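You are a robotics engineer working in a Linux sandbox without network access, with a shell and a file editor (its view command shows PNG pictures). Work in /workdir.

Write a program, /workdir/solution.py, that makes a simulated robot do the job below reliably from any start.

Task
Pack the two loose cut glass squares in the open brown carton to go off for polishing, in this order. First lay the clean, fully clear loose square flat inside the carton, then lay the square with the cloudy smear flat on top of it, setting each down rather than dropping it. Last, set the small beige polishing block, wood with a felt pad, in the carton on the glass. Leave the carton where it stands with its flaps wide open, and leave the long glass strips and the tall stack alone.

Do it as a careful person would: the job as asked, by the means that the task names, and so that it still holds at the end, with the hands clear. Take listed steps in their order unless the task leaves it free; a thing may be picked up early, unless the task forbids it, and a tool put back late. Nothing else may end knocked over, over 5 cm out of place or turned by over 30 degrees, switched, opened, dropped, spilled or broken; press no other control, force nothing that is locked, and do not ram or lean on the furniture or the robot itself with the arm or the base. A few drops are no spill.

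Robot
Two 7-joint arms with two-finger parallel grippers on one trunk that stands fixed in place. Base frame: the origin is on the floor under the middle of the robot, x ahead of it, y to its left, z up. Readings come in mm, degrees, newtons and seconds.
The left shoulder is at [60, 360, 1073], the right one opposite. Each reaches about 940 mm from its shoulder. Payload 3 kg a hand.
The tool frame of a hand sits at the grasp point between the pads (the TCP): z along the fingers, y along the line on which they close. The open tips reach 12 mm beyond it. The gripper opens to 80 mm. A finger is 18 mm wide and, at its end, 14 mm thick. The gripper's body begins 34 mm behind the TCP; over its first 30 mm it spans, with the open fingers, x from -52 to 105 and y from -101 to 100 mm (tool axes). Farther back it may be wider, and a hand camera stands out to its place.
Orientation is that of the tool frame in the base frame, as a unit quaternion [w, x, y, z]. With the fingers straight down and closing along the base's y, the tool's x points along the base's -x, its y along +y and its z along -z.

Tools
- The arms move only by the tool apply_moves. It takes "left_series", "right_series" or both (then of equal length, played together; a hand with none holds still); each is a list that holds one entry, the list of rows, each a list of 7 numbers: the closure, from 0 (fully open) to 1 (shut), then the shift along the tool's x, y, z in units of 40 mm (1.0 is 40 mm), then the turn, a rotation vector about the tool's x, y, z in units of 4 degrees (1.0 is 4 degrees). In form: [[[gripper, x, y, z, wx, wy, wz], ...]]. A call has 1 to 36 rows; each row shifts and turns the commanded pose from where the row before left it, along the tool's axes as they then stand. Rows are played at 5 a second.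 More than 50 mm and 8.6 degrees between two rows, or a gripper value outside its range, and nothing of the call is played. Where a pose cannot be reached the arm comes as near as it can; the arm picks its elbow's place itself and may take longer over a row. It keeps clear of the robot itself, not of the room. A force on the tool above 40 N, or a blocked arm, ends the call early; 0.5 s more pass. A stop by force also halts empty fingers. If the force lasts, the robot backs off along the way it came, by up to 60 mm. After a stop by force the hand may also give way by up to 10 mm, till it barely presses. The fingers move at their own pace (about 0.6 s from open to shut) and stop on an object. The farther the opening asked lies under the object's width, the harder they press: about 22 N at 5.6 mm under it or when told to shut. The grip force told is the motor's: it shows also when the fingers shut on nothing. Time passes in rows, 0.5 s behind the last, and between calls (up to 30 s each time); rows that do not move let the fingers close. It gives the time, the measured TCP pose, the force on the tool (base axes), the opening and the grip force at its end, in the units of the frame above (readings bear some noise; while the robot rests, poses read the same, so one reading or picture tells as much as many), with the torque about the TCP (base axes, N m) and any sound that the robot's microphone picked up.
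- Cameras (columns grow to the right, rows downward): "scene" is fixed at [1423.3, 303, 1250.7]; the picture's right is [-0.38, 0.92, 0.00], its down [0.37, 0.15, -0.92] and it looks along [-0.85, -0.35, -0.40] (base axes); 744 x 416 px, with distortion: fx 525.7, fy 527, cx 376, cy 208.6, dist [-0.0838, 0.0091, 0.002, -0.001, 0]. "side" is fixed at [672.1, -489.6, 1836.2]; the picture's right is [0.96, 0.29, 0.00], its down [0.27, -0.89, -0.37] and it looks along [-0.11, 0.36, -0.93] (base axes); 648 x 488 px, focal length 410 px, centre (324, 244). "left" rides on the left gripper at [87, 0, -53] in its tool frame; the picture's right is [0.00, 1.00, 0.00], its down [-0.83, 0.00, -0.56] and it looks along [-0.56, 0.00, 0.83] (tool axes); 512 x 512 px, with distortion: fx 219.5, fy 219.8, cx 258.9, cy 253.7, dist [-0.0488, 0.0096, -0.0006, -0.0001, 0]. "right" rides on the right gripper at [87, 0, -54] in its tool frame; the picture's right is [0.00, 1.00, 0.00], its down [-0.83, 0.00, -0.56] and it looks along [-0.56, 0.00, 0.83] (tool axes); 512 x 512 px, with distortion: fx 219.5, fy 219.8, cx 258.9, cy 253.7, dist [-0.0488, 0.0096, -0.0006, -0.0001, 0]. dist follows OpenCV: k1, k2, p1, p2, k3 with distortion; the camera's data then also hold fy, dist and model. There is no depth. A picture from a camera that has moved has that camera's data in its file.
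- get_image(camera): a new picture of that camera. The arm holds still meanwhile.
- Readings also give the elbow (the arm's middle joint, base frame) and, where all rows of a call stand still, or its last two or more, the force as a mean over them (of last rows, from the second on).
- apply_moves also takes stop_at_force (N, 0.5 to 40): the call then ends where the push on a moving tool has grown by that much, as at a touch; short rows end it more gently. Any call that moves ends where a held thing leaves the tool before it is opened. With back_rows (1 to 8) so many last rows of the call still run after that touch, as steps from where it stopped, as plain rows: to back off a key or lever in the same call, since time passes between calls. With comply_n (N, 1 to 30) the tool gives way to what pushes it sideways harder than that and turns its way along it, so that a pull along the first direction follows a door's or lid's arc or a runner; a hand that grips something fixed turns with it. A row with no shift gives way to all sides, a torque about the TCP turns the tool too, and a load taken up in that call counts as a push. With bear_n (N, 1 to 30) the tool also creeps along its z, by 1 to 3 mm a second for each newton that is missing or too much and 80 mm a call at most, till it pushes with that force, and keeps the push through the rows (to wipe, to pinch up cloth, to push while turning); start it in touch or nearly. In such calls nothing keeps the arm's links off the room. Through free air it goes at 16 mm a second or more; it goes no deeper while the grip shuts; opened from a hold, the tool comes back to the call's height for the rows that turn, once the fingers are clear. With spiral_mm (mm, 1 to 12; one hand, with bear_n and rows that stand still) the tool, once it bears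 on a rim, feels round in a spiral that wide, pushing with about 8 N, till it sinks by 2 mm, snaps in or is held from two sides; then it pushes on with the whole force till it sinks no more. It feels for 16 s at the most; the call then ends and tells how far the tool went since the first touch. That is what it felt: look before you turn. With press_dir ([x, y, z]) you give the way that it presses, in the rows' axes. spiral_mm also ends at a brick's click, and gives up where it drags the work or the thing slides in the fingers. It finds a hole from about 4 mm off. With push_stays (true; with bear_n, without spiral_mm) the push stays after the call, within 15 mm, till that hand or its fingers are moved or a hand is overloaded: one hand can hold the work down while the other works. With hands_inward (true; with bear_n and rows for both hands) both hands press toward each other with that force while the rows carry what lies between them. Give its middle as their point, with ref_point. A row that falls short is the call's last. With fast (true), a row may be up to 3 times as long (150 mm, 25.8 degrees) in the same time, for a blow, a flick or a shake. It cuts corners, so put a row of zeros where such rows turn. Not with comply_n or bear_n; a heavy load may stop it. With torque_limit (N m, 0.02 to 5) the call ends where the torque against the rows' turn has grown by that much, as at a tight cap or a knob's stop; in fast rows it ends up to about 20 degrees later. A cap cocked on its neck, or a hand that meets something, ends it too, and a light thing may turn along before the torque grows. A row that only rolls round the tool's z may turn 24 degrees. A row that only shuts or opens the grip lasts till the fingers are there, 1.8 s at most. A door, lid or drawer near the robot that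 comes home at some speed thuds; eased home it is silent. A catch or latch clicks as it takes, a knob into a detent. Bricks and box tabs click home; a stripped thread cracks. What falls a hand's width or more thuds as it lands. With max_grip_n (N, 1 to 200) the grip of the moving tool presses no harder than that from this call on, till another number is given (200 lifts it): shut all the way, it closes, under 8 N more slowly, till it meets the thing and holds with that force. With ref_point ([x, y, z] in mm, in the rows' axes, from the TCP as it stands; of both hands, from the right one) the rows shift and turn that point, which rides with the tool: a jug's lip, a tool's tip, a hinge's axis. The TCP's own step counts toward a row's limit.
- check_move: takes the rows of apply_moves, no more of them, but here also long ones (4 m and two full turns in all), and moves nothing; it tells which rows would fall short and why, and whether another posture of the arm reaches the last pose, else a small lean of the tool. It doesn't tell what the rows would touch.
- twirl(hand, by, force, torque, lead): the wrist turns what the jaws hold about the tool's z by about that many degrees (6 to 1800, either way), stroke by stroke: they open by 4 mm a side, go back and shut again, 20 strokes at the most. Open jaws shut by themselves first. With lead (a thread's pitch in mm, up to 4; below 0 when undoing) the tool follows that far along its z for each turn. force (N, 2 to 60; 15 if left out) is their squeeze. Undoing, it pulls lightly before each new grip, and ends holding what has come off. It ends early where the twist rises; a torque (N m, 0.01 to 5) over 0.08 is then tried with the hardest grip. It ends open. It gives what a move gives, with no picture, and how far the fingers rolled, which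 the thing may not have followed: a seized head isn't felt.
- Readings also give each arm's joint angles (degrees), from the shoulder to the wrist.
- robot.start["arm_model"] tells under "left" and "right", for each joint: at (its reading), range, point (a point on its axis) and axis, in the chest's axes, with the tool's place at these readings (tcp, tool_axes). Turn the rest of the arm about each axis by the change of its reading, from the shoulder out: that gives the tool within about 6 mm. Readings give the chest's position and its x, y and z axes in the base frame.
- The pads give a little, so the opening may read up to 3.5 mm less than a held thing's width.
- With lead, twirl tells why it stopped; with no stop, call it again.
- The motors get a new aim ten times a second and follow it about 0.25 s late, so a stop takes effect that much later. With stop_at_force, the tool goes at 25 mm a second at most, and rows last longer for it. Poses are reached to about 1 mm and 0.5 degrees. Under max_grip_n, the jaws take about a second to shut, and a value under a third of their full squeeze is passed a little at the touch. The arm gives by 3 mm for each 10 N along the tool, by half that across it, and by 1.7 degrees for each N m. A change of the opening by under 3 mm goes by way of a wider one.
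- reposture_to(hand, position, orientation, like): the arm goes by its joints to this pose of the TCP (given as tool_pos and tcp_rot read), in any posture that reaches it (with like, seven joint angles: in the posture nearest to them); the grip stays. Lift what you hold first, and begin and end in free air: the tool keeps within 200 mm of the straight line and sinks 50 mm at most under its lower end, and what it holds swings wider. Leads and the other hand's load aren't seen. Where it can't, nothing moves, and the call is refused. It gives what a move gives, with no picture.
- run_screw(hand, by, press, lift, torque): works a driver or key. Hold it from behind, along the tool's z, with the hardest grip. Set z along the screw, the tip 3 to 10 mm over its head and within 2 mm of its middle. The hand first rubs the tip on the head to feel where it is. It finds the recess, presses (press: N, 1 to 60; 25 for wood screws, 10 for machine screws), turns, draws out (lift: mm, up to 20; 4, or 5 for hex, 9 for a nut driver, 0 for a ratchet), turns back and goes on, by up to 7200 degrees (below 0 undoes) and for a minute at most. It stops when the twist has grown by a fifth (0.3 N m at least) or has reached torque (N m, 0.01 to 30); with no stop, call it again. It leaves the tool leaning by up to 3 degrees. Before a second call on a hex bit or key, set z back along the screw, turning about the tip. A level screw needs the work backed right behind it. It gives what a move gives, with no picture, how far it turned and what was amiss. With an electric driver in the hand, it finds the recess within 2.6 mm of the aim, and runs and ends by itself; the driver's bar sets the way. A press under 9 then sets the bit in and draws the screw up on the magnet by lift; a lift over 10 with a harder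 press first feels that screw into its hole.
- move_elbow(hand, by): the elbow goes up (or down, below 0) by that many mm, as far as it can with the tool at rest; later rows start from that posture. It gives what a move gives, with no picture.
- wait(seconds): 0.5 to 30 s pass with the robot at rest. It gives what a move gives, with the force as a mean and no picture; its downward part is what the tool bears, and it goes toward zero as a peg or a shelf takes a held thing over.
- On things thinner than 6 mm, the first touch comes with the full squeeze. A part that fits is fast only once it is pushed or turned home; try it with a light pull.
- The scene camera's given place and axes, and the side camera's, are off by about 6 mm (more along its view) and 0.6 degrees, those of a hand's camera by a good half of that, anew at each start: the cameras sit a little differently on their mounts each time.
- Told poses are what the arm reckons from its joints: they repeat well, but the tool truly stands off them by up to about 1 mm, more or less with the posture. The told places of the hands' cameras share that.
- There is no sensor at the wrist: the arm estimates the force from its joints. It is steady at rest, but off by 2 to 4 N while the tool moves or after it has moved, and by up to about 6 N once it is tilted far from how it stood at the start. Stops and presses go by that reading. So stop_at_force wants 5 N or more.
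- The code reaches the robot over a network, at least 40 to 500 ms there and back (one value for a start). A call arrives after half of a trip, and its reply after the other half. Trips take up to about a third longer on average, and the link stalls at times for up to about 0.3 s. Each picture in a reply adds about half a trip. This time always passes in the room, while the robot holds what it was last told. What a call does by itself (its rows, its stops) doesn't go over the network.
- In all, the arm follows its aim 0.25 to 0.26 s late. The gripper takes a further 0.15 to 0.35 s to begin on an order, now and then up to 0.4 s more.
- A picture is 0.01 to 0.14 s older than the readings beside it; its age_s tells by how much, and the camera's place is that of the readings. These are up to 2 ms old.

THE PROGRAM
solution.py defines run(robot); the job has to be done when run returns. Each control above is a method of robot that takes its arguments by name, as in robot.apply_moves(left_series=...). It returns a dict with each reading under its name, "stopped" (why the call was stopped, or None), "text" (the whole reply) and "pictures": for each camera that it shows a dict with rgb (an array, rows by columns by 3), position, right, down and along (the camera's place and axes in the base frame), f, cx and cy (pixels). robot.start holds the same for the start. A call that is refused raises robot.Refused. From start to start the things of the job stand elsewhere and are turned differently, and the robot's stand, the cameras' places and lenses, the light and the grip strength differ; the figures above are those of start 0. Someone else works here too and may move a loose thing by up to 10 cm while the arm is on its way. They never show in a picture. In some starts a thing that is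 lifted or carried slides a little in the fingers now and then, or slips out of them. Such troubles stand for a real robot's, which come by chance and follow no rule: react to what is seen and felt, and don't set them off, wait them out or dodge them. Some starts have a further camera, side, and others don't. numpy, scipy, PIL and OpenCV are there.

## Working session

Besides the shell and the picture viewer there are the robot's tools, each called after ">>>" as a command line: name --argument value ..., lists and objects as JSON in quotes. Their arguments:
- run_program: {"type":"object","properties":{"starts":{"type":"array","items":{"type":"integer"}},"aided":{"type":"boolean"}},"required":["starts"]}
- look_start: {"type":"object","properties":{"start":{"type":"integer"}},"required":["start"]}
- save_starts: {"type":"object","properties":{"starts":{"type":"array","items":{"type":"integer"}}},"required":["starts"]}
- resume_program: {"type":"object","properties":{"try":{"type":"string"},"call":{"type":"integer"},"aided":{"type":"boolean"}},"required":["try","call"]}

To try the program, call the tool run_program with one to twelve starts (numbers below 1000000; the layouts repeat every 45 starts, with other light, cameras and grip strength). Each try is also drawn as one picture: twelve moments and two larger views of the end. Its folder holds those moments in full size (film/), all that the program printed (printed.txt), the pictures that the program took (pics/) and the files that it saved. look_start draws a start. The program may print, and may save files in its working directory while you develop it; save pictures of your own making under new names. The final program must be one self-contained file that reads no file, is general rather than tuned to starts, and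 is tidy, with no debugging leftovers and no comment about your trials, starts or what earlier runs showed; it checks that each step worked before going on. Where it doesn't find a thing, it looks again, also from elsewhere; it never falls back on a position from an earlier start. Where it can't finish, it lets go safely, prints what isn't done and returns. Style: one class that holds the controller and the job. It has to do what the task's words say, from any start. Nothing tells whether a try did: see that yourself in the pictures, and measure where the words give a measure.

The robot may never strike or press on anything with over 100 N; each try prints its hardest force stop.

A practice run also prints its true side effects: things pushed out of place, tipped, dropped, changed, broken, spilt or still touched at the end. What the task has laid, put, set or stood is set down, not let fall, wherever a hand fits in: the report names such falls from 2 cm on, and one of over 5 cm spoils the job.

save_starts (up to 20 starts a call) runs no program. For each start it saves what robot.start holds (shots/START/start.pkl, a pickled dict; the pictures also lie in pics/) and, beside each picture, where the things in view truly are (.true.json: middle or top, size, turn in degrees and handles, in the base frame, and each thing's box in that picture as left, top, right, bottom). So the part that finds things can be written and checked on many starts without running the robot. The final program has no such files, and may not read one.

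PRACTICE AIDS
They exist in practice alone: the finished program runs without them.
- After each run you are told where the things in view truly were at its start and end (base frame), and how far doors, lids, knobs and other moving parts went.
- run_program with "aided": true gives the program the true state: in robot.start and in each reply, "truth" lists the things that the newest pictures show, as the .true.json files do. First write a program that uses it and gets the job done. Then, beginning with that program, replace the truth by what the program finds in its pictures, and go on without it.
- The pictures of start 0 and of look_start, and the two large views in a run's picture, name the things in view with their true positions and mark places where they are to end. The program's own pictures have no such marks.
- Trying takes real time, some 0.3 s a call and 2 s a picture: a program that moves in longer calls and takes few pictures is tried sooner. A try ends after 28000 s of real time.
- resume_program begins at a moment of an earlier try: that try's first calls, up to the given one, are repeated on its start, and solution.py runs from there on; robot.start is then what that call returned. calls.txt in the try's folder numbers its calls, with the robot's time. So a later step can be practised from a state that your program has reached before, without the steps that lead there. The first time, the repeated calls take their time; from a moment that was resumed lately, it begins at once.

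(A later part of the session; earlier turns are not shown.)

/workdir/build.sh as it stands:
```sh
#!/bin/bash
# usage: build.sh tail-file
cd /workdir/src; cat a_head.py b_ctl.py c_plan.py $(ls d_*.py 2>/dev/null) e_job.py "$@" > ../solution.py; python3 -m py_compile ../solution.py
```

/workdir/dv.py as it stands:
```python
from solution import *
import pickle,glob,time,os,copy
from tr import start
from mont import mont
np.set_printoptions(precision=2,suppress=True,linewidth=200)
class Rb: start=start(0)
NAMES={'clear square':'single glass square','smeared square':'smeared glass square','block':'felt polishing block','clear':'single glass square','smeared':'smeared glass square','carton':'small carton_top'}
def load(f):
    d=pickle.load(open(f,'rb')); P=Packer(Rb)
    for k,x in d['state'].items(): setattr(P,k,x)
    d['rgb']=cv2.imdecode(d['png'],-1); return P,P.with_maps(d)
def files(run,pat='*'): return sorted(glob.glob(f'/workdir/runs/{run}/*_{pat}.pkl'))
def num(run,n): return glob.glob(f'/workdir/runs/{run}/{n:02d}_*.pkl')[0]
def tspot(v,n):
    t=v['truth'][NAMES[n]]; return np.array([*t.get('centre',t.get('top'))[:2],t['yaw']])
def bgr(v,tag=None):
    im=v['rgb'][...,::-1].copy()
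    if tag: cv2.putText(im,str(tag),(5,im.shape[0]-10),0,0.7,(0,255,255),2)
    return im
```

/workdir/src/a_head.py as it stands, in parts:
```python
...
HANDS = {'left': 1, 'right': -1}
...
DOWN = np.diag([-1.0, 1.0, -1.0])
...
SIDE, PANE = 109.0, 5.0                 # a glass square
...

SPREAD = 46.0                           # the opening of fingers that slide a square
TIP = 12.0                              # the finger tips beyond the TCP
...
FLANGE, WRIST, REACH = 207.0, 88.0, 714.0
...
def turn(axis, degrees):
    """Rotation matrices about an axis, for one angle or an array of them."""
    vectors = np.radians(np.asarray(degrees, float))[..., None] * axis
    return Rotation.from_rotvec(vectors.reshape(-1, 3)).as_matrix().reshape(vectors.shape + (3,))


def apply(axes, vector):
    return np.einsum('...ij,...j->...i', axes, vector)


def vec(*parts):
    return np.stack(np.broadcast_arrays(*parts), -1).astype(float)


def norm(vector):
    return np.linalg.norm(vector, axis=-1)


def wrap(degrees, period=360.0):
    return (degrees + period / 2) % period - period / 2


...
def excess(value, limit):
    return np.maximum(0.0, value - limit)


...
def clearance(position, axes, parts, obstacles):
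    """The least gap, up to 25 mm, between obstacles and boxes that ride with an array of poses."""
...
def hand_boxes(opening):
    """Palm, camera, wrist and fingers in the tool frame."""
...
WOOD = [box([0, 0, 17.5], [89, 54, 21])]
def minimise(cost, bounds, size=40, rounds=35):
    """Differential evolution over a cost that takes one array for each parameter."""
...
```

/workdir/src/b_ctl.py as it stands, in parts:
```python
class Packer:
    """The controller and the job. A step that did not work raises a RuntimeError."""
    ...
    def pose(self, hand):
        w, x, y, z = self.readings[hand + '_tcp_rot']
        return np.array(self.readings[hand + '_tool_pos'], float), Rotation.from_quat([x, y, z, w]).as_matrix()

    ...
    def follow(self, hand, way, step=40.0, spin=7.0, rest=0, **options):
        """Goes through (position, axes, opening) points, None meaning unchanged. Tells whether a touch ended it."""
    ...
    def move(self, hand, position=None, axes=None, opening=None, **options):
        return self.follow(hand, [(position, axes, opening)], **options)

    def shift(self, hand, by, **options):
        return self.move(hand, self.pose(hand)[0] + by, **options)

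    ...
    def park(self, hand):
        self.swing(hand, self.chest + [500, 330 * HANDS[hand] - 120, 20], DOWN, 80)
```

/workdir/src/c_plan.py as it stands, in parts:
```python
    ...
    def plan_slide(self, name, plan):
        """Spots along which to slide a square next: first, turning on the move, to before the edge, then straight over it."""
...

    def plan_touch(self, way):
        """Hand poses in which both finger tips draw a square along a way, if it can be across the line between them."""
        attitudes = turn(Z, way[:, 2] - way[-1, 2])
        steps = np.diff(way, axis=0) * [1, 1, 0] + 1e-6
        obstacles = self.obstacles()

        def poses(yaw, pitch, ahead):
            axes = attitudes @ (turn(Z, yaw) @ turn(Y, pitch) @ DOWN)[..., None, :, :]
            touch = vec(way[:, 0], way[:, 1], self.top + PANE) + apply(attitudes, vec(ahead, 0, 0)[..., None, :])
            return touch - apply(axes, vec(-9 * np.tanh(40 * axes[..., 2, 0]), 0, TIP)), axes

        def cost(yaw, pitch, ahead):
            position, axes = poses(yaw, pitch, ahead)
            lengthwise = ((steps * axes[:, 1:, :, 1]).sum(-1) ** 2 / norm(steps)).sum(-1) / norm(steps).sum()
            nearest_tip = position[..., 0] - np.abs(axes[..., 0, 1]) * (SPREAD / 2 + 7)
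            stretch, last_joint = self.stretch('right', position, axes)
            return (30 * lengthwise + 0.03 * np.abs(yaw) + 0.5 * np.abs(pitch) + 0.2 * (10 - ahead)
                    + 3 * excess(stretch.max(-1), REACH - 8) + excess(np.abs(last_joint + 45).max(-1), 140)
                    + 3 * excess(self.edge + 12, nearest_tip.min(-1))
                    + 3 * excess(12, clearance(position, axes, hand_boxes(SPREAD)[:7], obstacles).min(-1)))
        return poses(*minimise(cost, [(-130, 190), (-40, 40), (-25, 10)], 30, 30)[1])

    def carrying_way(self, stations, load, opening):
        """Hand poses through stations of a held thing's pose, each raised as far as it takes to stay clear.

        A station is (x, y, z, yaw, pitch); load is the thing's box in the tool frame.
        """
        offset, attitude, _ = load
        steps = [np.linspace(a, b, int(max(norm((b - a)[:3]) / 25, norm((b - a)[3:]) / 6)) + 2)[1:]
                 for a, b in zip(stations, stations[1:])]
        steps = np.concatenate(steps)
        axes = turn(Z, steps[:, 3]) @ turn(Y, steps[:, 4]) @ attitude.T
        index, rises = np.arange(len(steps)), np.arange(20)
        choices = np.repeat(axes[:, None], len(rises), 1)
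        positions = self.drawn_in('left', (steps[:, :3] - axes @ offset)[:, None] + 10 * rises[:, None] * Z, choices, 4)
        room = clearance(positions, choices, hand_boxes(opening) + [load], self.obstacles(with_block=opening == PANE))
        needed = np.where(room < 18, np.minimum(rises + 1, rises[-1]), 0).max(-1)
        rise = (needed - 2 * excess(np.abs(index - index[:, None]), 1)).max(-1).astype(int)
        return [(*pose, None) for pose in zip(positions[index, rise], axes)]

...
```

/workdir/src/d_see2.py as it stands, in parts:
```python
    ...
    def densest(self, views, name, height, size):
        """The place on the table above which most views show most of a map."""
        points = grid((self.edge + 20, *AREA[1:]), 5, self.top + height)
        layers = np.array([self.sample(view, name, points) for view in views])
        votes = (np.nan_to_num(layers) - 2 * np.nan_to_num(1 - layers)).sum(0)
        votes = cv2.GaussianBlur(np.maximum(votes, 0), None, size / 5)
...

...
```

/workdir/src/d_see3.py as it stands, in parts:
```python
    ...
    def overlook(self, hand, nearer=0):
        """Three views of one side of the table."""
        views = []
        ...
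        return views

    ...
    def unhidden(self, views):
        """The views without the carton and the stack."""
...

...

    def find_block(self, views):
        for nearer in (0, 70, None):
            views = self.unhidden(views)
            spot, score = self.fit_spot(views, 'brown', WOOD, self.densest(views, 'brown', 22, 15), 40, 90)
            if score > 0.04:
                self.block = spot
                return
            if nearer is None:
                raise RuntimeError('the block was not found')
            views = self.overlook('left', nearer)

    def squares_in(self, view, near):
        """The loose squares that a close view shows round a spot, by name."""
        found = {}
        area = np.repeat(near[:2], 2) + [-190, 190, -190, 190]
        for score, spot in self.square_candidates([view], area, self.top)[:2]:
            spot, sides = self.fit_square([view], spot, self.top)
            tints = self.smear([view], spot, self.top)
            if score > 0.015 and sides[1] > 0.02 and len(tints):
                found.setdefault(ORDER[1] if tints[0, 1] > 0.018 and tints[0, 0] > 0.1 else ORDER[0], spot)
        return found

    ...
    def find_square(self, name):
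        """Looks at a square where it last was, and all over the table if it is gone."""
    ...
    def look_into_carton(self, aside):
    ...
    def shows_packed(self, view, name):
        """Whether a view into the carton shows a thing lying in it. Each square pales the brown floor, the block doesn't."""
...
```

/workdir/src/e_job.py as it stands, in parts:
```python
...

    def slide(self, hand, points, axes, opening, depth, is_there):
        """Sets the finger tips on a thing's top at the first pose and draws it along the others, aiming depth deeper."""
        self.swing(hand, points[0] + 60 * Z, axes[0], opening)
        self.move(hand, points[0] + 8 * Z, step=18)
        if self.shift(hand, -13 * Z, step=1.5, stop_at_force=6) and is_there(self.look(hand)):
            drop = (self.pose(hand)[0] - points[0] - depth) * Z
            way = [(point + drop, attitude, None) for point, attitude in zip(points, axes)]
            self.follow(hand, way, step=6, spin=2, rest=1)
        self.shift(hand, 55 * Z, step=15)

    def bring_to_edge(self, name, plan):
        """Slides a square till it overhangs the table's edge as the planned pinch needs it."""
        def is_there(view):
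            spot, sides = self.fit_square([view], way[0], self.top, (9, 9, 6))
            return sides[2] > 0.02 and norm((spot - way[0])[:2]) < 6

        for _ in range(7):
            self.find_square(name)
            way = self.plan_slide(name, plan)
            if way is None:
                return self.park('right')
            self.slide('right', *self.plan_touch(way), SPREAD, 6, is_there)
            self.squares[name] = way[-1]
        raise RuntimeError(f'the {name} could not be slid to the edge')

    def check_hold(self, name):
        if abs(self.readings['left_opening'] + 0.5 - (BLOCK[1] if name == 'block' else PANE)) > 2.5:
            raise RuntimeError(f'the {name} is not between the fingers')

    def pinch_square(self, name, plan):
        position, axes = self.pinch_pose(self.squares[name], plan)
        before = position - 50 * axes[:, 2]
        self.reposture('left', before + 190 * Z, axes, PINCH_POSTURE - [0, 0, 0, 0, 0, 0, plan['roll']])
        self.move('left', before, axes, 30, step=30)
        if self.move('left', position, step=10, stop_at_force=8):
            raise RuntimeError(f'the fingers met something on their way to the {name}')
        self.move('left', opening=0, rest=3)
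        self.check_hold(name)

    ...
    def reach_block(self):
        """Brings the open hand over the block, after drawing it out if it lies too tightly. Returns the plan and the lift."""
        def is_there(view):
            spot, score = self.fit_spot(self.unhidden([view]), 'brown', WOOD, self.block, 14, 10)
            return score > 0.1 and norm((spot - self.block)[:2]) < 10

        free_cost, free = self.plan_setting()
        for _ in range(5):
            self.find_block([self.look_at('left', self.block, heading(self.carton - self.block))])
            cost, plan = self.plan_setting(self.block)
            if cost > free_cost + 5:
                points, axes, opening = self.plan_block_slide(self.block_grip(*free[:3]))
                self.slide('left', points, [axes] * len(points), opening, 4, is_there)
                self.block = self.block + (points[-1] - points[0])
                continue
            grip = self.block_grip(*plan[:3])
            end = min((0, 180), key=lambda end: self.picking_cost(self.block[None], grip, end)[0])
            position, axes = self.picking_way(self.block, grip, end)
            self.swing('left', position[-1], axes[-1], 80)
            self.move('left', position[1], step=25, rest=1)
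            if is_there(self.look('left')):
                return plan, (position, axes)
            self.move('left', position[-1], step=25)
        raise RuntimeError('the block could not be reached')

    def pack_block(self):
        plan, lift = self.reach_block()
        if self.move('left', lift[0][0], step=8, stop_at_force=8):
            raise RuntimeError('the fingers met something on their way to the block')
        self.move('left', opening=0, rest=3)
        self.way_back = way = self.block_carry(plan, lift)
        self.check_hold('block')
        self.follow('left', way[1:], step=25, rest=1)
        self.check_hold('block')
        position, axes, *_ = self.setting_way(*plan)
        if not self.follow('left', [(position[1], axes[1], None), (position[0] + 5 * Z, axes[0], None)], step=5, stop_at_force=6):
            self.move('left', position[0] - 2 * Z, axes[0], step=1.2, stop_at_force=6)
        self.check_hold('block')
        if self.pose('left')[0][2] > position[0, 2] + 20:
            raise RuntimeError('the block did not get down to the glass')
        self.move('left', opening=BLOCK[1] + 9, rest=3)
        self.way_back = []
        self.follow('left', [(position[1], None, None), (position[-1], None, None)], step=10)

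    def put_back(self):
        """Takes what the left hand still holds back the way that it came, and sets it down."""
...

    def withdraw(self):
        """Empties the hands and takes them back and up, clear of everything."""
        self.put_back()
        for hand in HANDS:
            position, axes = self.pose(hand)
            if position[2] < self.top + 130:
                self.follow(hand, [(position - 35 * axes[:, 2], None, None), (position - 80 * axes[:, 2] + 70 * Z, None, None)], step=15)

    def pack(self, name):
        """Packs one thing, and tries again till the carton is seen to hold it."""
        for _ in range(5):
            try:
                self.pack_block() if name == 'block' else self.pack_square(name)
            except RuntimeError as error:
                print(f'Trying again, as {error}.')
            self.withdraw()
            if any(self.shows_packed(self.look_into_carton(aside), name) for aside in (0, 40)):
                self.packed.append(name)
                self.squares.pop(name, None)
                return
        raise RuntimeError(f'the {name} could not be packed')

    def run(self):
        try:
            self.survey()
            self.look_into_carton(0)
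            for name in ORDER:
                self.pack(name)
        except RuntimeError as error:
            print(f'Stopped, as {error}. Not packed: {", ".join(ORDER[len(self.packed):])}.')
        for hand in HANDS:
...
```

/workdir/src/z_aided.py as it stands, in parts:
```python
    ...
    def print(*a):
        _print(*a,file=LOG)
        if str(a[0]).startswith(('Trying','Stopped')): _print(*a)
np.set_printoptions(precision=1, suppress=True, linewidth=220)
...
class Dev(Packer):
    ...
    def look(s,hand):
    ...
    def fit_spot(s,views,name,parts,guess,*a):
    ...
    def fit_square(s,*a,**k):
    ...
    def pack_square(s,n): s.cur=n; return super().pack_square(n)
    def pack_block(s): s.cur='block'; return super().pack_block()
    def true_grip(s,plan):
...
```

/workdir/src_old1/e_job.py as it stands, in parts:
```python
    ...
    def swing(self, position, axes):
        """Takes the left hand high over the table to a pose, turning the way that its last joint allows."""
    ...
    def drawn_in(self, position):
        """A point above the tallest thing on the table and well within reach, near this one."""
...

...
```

```bash
cd /workdir; cat > src/z_t2.py <<'E'

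import pickle
np.set_printoptions(precision=0, suppress=True, linewidth=220)
def run(robot):
    P=Packer(robot); P.top=800.; P.opening['right']=46
    def sq():
        t=[x for x in P.readings['truth'] if x['name']=='smeared glass square'][0]; return np.array([*t['centre'][:2],t['yaw']])
    P.shift('right',20*Z)
    for op,pitch,yaw,depth,step in [(46,0,105,6,6),(46,8,105,6,6),(46,-8,105,6,6),(20,0,105,6,6),(0,0,105,6,6),(46,0,105,6,15),(46,0,105,10,6),(62,0,0,6,6),(62,8,0,6,6),(62,-8,0,6,6),(62,20,0,6,6),(20,0,0,6,6),(46,0,0,6,6),(62,0,0,6,15)]:
        out=[]
        for k in range(4):
            a=sq(); goal=np.array([566,-499 if k%2 else -440]); d=goal-a[:2]
            A=turn(Z,yaw)@turn(Y,pitch)@DOWN; c=np.r_[a[:2]+[10,0],805]-A@[-9*np.tanh(40*A[2,0]),0,TIP]
            P.follow('right',[(c+12*Z,A,op),(c+3*Z,None,None)],step=15,rest=1); P.shift('right',-8*Z,step=1.5,stop_at_force=6)
            p=P.pose('right')[0]-depth*Z
            try: P.follow('right',[(p,None,None),(p+[*d,0],None,None)],step=step,rest=1); r='ok'
            except RuntimeError as e: r='STOP'
            f=P.readings['right_contact_force'][2]
            P.shift('right',15*Z); out+=['|',r,'%.0f'%f,sq()-a-[*d,0]]
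        print(op,pitch,yaw,depth,step,*out)
E
./build.sh z_t2.py
```

```text
(no output)
```

>>> resume_program --try "021_start45" --call 65 --aided true

```text
start 45: the program ran to its end; ended at 493 s after 225 calls; force stops 9, the hardest at 40 N; side effects: none; picture: runs/024_start45/film.png
truly, at the start (base frame, mm): single glass square middle [614.0, -262.0, 802.0], turned -36.0 degrees; small carton top [863.0, 113.0, 804.0], turned 36.0 degrees; smeared glass square middle [564.0, -499.0, 802.0], turned -70.0 degrees; felt polishing block middle [734.0, 287.0, 815.0], turned 80.0 degrees; carton back flap middle [806.0, 191.0, 886.0], turned to 150.0 degrees (shut 0.0, open 150.0); first square of the single glass strip middle [552.0, -47.0, 802.0], turned -91.0 degrees; second square of the single glass strip middle [661.0, -49.0, 802.0], turned -91.0 degrees; small carton middle [863.0, 113.0, 835.0], turned 36.0 degrees; third square of the single glass strip middle [770.0, -51.0, 802.0], turned -91.0 degrees; first square of the left glass strip middle [806.0, -388.0, 802.0], turned -90.0 degrees; carton front flap middle [920.0, 35.0, 886.0], turned to 150.0 degrees (shut 0.0, open 150.0)
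truly, at the end (base frame, mm): single glass square middle [876.0, 123.0, 806.0], turned 36.0 degrees; small carton top [864.0, 113.0, 804.0], turned 36.0 degrees; smeared glass square middle [567.0, -498.0, 802.0], turned -74.0 degrees; felt polishing block middle [734.0, 287.0, 815.0], turned 80.0 degrees; first square of the middle glass strip middle [806.0, -498.0, 802.0], turned -90.0 degrees; first square of the right glass strip middle [807.0, -608.0, 802.0], turned -90.0 degrees; first square of the left glass strip middle [806.0, -388.0, 802.0], turned -90.0 degrees; second square of the middle glass strip middle [915.0, -497.0, 802.0], turned -90.0 degrees; first square of the short glass strip middle [824.0, -751.0, 802.0], turned -91.0 degrees; second square of the right glass strip middle [916.0, -607.0, 802.0], turned -90.0 degrees; second square of the left glass strip middle [915.0, -388.0, 802.0], turned -90.0 degrees; carton back flap middle [807.0, 191.0, 886.0], turned to 150.0 degrees (shut 0.0, open 150.0); first square of the single glass strip middle [552.0, -47.0, 802.0], turned -91.0 degrees; second square of the single glass strip middle [661.0, -49.0, 802.0], turned -91.0 degrees; second square of the short glass strip middle [933.0, -753.0, 802.0], turned -91.0 degrees; third square of the middle glass strip middle [1024.0, -497.0, 802.0], turned -90.0 degrees
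truly, parts that move: carton back flap turns from 0 (shut) to 150 (open) degrees: 150 at the start, 150 to 150 on the way, 150 at the end; carton front flap turns from 0 (shut) to 150 (open) degrees: 150 at the start, 150 to 150 on the way, 150 at the end
46 0 105 6 6 | ok 14 [ 0. -3.  0.] | ok 14 [1. 1. 0.] | STOP 4 [  2. -40.   0.] | ok 13 [ 2. -1.  0.]
46 8 105 6 6 | ok 16 [1. 0. 1.] | ok 15 [1. 1. 0.] | ok 14 [ 1. -1.  0.] | ok 18 [1. 3. 0.]
46 -8 105 6 6 | ok 13 [0. 0. 0.] | ok 14 [1. 0. 0.] | ok 14 [ 1. -1.  0.] | ok 14 [1. 0. 0.]
20 0 105 6 6 | ok 15 [ 0. -1.  0.] | ok 12 [2. 0. 1.] | ok 12 [ 1. -4. -6.] | ok 14 [2. 2. 0.]
0 0 105 6 6 | ok 12 [ 0. -2.  1.] | ok 14 [3. 2. 4.] | ok 13 [ 1. -2. -5.] | ok 14 [ 2. -1.  0.]
46 0 105 6 15 | ok 15 [ 1. -2.  0.] | ok 15 [ 1.  1. -1.] | STOP 2 [  1. -24.   0.] | ok 16 [1. 2. 0.]
46 0 105 10 6 | ok 23 [ 1. -1.  1.] | ok 22 [ 1. -1.  0.] | ok 23 [1. 0. 0.] | STOP 3 [ 1. 59.  0.]
62 0 0 6 6 | ok 16 [ 1. -1.  0.] | ok 15 [1. 2. 0.] | ok 12 [ 0. -1.  0.] | ok 13 [2. 2. 0.]
62 8 0 6 6 | ok 16 [ 2. -1.  0.] | ok 13 [2. 2. 0.] | ok 16 [ 2. -2.  0.] | ok 14 [2. 1. 0.]
62 -8 0 6 6 | ok 14 [1. 0. 0.] | STOP 4 [ 1. 59.  0.] | ok 11 [1. 0. 0.] | STOP 2 [ 1. 12.  0.]
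62 20 0 6 6 | ok 13 [ 3. -1.  0.] | ok 15 [2. 1. 0.] | ok 14 [ 1. -2.  0.] | ok 14 [2. 1. 0.]
20 0 0 6 6 | ok 13 [0. 0. 0.] | ok 13 [2. 0. 0.] | ok 13 [ 2. -2.  1.] | ok 14 [0. 0. 0.]
46 0 0 6 6 | STOP 0 [  1. -52.   0.] | ok 14 [1. 1. 0.] | STOP 1 [  2. -57.   0.] | STOP 0 [2. 2. 0.]
62 0 0 6 15 | STOP 4 [  2. -25.  -1.] | ok 13 [1. 2. 0.] | ok 12 [1. 1. 0.] | ok 13 [1. 1. 0.]
```

```bash
cd /workdir; cat > src/z_t2.py <<'E'

import pickle
np.set_printoptions(precision=0, suppress=True, linewidth=220)
def run(robot):
    P=Packer(robot); P.top=800.; P.opening['right']=46
    def sq():
        t=[x for x in P.readings['truth'] if x['name']=='smeared glass square'][0]; return np.array([*t['centre'][:2],t['yaw']])
    P.shift('right',20*Z)
    for op,pitch,yaw,depth,step in [(20,0,80,6,6),(20,12,80,6,6),(32,12,80,6,6),(46,12,80,6,6),(46,12,0,6,6),(62,12,80,6,6),(46,20,80,4,6),(32,0,80,6,6)]:
        out=[]
        for k in range(6):
            a=sq(); goal=np.array([575,-499 if k%2 else -380]); d=goal-a[:2]; tw=-40 if k%2 else 40
            def pose(f):
                A=turn(Z,yaw+tw*(f-0.5))@turn(Y,pitch)@DOWN; return np.r_[a[:2]+f*d,805]-A@[-9*np.tanh(40*A[2,0]),0,TIP],A
            c,A=pose(0)
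            P.follow('right',[(c+12*Z,A,op),(c+3*Z,None,None)],step=15,rest=1); P.shift('right',-8*Z,step=1.5,stop_at_force=6)
            dz=(P.pose('right')[0]-c-depth)*Z
            try: P.follow('right',[(pose(f)[0]+dz,pose(f)[1],None) for f in np.linspace(0,1,6)],step=step,spin=2,rest=1); r=''
            except RuntimeError as e: r='STOP'
            P.shift('right',15*Z); e=sq()-a-[*d,tw]; e[2]=wrap(e[2],90); out+=['|',r,e]
        print(op,pitch,yaw,depth,step,*out)
E
./build.sh z_t2.py
```

```text
(no output)
```

>>> resume_program --try "021_start45" --call 65 --aided true

```text
start 45: the program ran to its end; ended at 580 s after 193 calls; force stops 3, the hardest at 40 N; side effects: none; picture: runs/025_start45/film.png
truly, at the start (base frame, mm): single glass square middle [614.0, -262.0, 802.0], turned -36.0 degrees; small carton top [863.0, 113.0, 804.0], turned 36.0 degrees; smeared glass square middle [564.0, -499.0, 802.0], turned -70.0 degrees; felt polishing block middle [734.0, 287.0, 815.0], turned 80.0 degrees; carton back flap middle [806.0, 191.0, 886.0], turned to 150.0 degrees (shut 0.0, open 150.0); first square of the single glass strip middle [552.0, -47.0, 802.0], turned -91.0 degrees; second square of the single glass strip middle [661.0, -49.0, 802.0], turned -91.0 degrees; small carton middle [863.0, 113.0, 835.0], turned 36.0 degrees; third square of the single glass strip middle [770.0, -51.0, 802.0], turned -91.0 degrees; first square of the left glass strip middle [806.0, -388.0, 802.0], turned -90.0 degrees; carton front flap middle [920.0, 35.0, 886.0], turned to 150.0 degrees (shut 0.0, open 150.0)
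truly, at the end (base frame, mm): single glass square middle [876.0, 123.0, 806.0], turned 36.0 degrees; small carton top [864.0, 113.0, 804.0], turned 36.0 degrees; smeared glass square middle [577.0, -494.0, 802.0], turned -86.0 degrees; felt polishing block middle [734.0, 287.0, 815.0], turned 80.0 degrees; first square of the middle glass strip middle [806.0, -498.0, 802.0], turned -90.0 degrees; first square of the right glass strip middle [807.0, -608.0, 802.0], turned -90.0 degrees; first square of the left glass strip middle [806.0, -388.0, 802.0], turned -90.0 degrees; second square of the middle glass strip middle [915.0, -497.0, 802.0], turned -90.0 degrees; first square of the short glass strip middle [824.0, -751.0, 802.0], turned -91.0 degrees; second square of the right glass strip middle [916.0, -607.0, 802.0], turned -90.0 degrees; second square of the left glass strip middle [915.0, -388.0, 802.0], turned -90.0 degrees; carton back flap middle [807.0, 191.0, 886.0], turned to 150.0 degrees (shut 0.0, open 150.0); first square of the single glass strip middle [552.0, -47.0, 802.0], turned -91.0 degrees; second square of the single glass strip middle [661.0, -49.0, 802.0], turned -91.0 degrees; second square of the short glass strip middle [933.0, -753.0, 802.0], turned -91.0 degrees; third square of the middle glass strip middle [1024.0, -497.0, 802.0], turned -90.0 degrees
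truly, parts that move: carton back flap turns from 0 (shut) to 150 (open) degrees: 150 at the start, 150 to 150 on the way, 150 at the end; carton front flap turns from 0 (shut) to 150 (open) degrees: 150 at the start, 150 to 150 on the way, 150 at the end
20 0 80 6 6 | STOP [ -5. -83. -31.] | STOP [-5. 24. 34.] |  [ 5. -8. -3.] |  [ 1.  0. -3.] |  [2. 0. 4.] |  [ 1.  1. -4.]
20 12 80 6 6 |  [ 1. -5. -9.] |  [ 0.  2. -2.] |  [-1. -4. -8.] |  [1. 4. 5.] |  [ 2. -2. -3.] |  [-1.  4.  4.]
32 12 80 6 6 |  [  2.  -6. -10.] |  [ 2.  5. 10.] |  [  1.  -7. -10.] |  [3. 6. 9.] |  [  2.  -6. -13.] |  [ 1.  6. 10.]
46 12 80 6 6 |  [  3.  -6. -11.] |  [ 3.  8. 12.] |  [  1. -10. -15.] |  [ 1.  8. 13.] |  [  3. -10. -12.] |  [ 4. 10. 12.]
46 12 0 6 6 |  [  5. -10.  -9.] |  [ 3. 10.  8.] |  [ -1.  -7. -11.] |  [0. 5. 6.] |  [ 2. -9. -7.] |  [1. 9. 9.]
62 12 80 6 6 |  [  3.  -8. -12.] |  [ 5. 13. 16.] |  [ 3. -3. -7.] |  [2. 4. 4.] |  [  2. -11. -12.] |  [3. 5. 7.]
46 20 80 4 6 |  [  1.  -7. -10.] |  [ 5. 11. 16.] |  [  2.  -8. -12.] |  [ 4. 10. 16.] |  [  2.  -7. -11.] |  [ 2. 10. 12.]
32 0 80 6 6 |  [ 4. -7. -8.] | STOP [  4. 112.  40.] |  [  3.  -7. -40.] |  [2. 5. 6.] |  [ 2. -3.  0.] |  [2. 5. 4.]
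```

```bash
cd /workdir; cat > ed.py <<'E'
def sub(f,a,b):
    f='/workdir/src/'+f
    s=open(f).read(); assert s.count(a)==1,(f,a,s.count(a)); open(f,'w').write(s.replace(a,b))
def between(f,a,b,new):
    f='/workdir/src/'+f
    s=open(f).read(); i=s.index(a); j=s.index(b,i+1) if b else len(s); open(f,'w').write(s[:i]+new+s[j:])
E
python3 - <<'E'
from ed import *
sub('a_head.py','SPREAD = 46.0 ','SPREAD = 22.0 ')
between('c_plan.py','    def plan_touch','    def carrying_way','''    def plan_touch(self, way):
        """Hand poses in which both finger tips draw a square along a way. Tips set on edge run more smoothly than flat ones."""
        attitudes = turn(Z, 1.12 * (way[:, 2] - way[-1, 2]))
        steps = np.diff(way, axis=0) * [1, 1, 0] + 1e-6
        obstacles = self.obstacles()

        def poses(yaw, pitch, ahead):
            axes = attitudes @ (turn(Z, yaw) @ turn(Y, pitch) @ DOWN)[..., None, :, :]
            touch = vec(way[:, 0], way[:, 1], self.top + PANE) + apply(attitudes, vec(ahead, 0, 0)[..., None, :])
            return touch - apply(axes, vec(-9 * np.sign(axes[..., 2, 0]), 0, TIP)), axes

        def cost(yaw, pitch, ahead):
            position, axes = poses(yaw, pitch, ahead)
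            lengthwise = ((steps * axes[:, 1:, :, 1]).sum(-1) ** 2 / norm(steps)).sum(-1) / norm(steps).sum()
            stretch, last_joint = self.stretch('right', position, axes)
            return (5 * lengthwise + 0.03 * np.abs(yaw) + 0.4 * np.abs(pitch - 14) + 2 * excess(10, np.abs(pitch))
                    + 0.2 * (10 - ahead) + 3 * excess(self.edge + 20, way[:, 0].min() + ahead)
                    + 3 * excess(stretch.max(-1), REACH - 8) + excess(np.abs(last_joint + 45).max(-1), 140)
                    + 3 * excess(12, clearance(position, axes, hand_boxes(SPREAD)[:7], obstacles).min(-1)))
        return poses(*minimise(cost, [(-130, 190), (-30, 40), (-25, 10)], 30, 30)[1])

''')
between('d_see3.py','    def find_block','    def squares_in','''    def block_in(self, views):
        views = self.unhidden(views)
        return self.fit_spot(views, 'brown', WOOD, self.densest(views, 'brown', 22, 15), 40, 90)

    def find_block(self, views):
        for nearer in (0, 70, None):
            spot, score = self.block_in(views)
            if score > (0.04 if len(views) > 1 else 0.1):
                self.block = spot
                return
            if nearer is None:
                raise RuntimeError('the block was not found')
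            views = self.overlook('left', nearer)

''')
between('e_job.py','    def slide(','    def check_hold','''    def slide(self, hand, points, axes, opening, depth, is_there):
        """Sets the finger tips on a thing at the first pose and draws it along the others, aiming depth deeper.

        Returns how far the hand took it. A stop only ends the stroke, as a look follows anyway.
        """
        self.swing(hand, points[0] + 60 * Z, axes[0], opening)
        self.move(hand, points[0] + 8 * Z, step=18)
        if self.shift(hand, -13 * Z, step=1.5, stop_at_force=6) and is_there(self.look(hand)):
            drop = (self.pose(hand)[0] - points[0] - depth) * Z
            with suppress(RuntimeError):
                self.follow(hand, [(point + drop, attitude, None) for point, attitude in zip(points, axes)], step=6, spin=2, rest=1)
        self.shift(hand, 55 * Z, step=15)
        return (self.pose(hand)[0] - points[0]) * [1, 1, 0]

    def bring_to_edge(self, name, plan):
        """Slides a square till it overhangs the table's edge as the planned pinch needs it."""
        def is_there(view):
            spot, sides = self.fit_square([view], way[0], self.top, (9, 9, 6))
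            return sides[2] > 0.02 and norm((spot - way[0])[:2]) < 6

        for _ in range(8):
            self.find_square(name)
            way = self.plan_slide(name, plan)
            if way is None:
                return self.park('right')
            self.squares[name] = way[0] + self.slide('right', *self.plan_touch(way), SPREAD, 6, is_there)
        raise RuntimeError(f'the {name} could not be slid to the edge')

''')
sub('e_job.py','''            spot, score = self.fit_spot(self.unhidden([view]), 'brown', WOOD, self.block, 14, 10)
            return score > 0.1 and norm((spot - self.block)[:2]) < 10
''','''            spot, score = self.block_in([view])
            return score < 0.2 or norm((spot - self.block)[:2]) < 10      # a flap may hide it
''')
sub('e_job.py','''                self.slide('left', points, [axes] * len(points), opening, 4, is_there)
                self.block = self.block + (points[-1] - points[0])
''','''                self.block = self.block + self.slide('left', points, [axes] * len(points), opening, 4, is_there)
''')
between('e_job.py','    def withdraw','    def run','''    def withdraw(self):
        """Empties the hands and takes them back and up, clear of everything."""
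        self.put_back()
        for hand in HANDS:
            position, axes = self.pose(hand)
            if position[2] < self.top + 110:
                way = [position - 30 * axes[:, 2], position - 70 * axes[:, 2] + 60 * Z]
                self.follow(hand, [(self.drawn_in(hand, point, axes, 0), None, None) for point in way], step=15)

    def is_packed(self, name):
        return any(self.shows_packed(self.look_into_carton(aside), name) for aside in (0, 40))

    def attempt(self, step, *arguments):
        try:
            return step(*arguments)
        except RuntimeError as error:
            print(f'A step failed: {error}.')

    def pack(self, name):
        """Packs one thing, and tries again till the carton is seen to hold it."""
        for _ in range(5):
            self.attempt(self.pack_block if name == 'block' else self.pack_square, name)
            self.attempt(self.withdraw)
            if self.attempt(self.is_packed, name):
                self.packed.append(name)
                self.squares.pop(name, None)
                return
        raise RuntimeError(f'the {name} could not be packed')

''')
s=open('src/e_job.py').read()
s=s.replace("def pack_block(self):","def pack_block(self, name):").replace("self.check_hold('block')","self.check_hold(name)")
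open('src/e_job.py','w').write(s)
sub('z_aided.py',"def pack_block(s): s.cur='block'; return super().pack_block()","def pack_block(s,n): s.cur='block'; return super().pack_block(n)")
sub('z_aided.py',"('Trying','Stopped')","('A step','Stopped')")
E
./build.sh z_none.py; python3 q3.py | awk 'NR%3==1'; cat > q2.py <<'E'
from dv import *
for f in sorted(glob.glob('runs/021_*/*_reach_block.pkl')+glob.glob('runs/021_*/*_slide.pkl')):
    P,v=load(f)
    if P.cur!='block': continue
    s,sc=P.block_in([v]); d=s-tspot(v,'block'); d[2]=wrap(d[2],180); print(f[5:24],'%.2f'%sc,d.round(1))
E
python3 q2.py
```

```text
0 | y-2 p14 st619 c0.39 | y0 p14 st512 c0.00 | y-72 p14 st582 c0.49 | y0 p14 st497 c0.00 0.7s
3 | y140 p14 st661 c0.51 | y0 p14 st512 c0.00 | y-48 p14 st607 c0.39 | y0 p14 st497 c0.00 0.7s
6 | y33 p14 st583 c0.53 | y0 p14 st464 c0.00 | y-29 p14 st562 c0.27 | y-0 p14 st448 c0.00 0.6s
9 | y-44 p14 st523 c0.48 | y0 p14 st464 c0.00 | y-46 p14 st590 c0.29 | y-0 p14 st448 c0.00 0.6s
12 | y-16 p14 st642 c0.23 | y0 p14 st555 c0.00 | y-43 p14 st686 c0.40 | y-0 p14 st546 c0.00 0.6s
15 | y14 p14 st687 c0.23 | y0 p14 st512 c0.00 | y-39 p14 st565 c0.44 | y0 p14 st497 c0.00 0.6s
18 | y-0 p11 st706 c0.29 | y0 p14 st535 c0.00 | y0 p14 st636 c0.40 | y0 p14 st508 c0.00 0.6s
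21 | y4 p14 st603 c1.00 | y0 p14 st512 c0.00 | y-50 p14 st687 c0.59 | y0 p14 st497 c0.00 0.5s
24 | y-2 p14 st650 c0.26 | y0 p14 st512 c0.00 | y-57 p14 st654 c0.55 | y0 p14 st497 c0.00 0.6s
27 | y-12 p14 st634 c0.34 | y0 p14 st512 c0.00 | y-52 p14 st703 c0.63 | y0 p14 st497 c0.00 0.6s
30 | y0 p14 st628 c0.56 | y0 p14 st511 c0.00 | y-35 p14 st614 c0.57 | y0 p14 st497 c0.00 0.6s
33 | y150 p14 st696 c0.53 | y0 p14 st512 c0.00 | y-33 p14 st592 c0.30 | y0 p14 st497 c0.00 0.6s
021_start45/36_reac 0.49 [ 0.5 -0.5  0.7]
021_start45/37_reac 0.37 [ 7.3  0.5 -0.9]
021_start45/38_reac 0.53 [-0.4 -0.6 -0.3]
021_start45/39_reac 0.50 [-0.5 -1.6  0.7]
021_start46/26_reac 0.38 [ 0.9 -0.5  0.7]
021_start46/27_reac 0.45 [ 0.3 -1.6 -0.1]
021_start48/28_reac 0.42 [ 0.5 -0.9  0.1]
021_start48/29_slid 0.00 [ -326.4 -1117.2   -44.1]
021_start48/30_reac 0.38 [ 0.2 -1.6 -0.3]
021_start48/31_slid 0.00 [ -326.4 -1117.2   -44.1]
021_start48/32_reac 0.37 [ 0.7 -2.3  0. ]
021_start48/33_slid 0.00 [ -326.4 -1117.2   -44.1]
021_start48/34_reac 0.37 [ 0.3 -1.5 -1. ]
021_start48/35_slid 0.00 [ -326.4 -1117.2   -44.1]
021_start48/36_reac 0.37 [ 1.5 -1.8 -0.2]
021_start48/37_slid 0.00 [ -326.4 -1117.2   -44.1]
021_start49/26_reac 0.47 [ 0.2 -1.1  0.5]
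021_start49/27_reac 0.27 [ 0.6  1.5 -1.1]
021_start59/28_reac 0.46 [ 0.3 -1.5  0.1]
021_start59/29_reac 0.37 [ 1.4 -1.8  0.3]
021_start59/30_slid 0.07 [ 1.2 -3.   4.8]
021_start59/31_reac 0.36 [ 0.4 -0.9  1. ]
021_start59/32_slid 0.09 [ 0.5 -1.   2.4]
021_start59/33_reac 0.36 [ 1.  -1.8  0.3]
021_start59/34_slid 0.04 [ 15.4 -17.4  26. ]
021_start59/35_reac 0.36 [ 0.7 -1.6 -1. ]
021_start59/36_slid 0.11 [-3.5  2.3 -6.7]
021_start59/39_reac 0.44 [ 1.2 -1.2  0.3]
021_start59/40_reac 0.44 [-0.4 -0.3 -0.5]
021_start59/43_reac 0.47 [ 0.7 -0.8  0.9]
021_start59/44_reac 0.45 [-0.6  0.4  0.3]
021_start66/35_reac 0.45 [1.7 0.1 0.8]
021_start66/36_reac 0.36 [ 0.6 -1.9  0.4]
```

```bash
cd /workdir; ./build.sh z_aided.py
```

```text
(no output)
```

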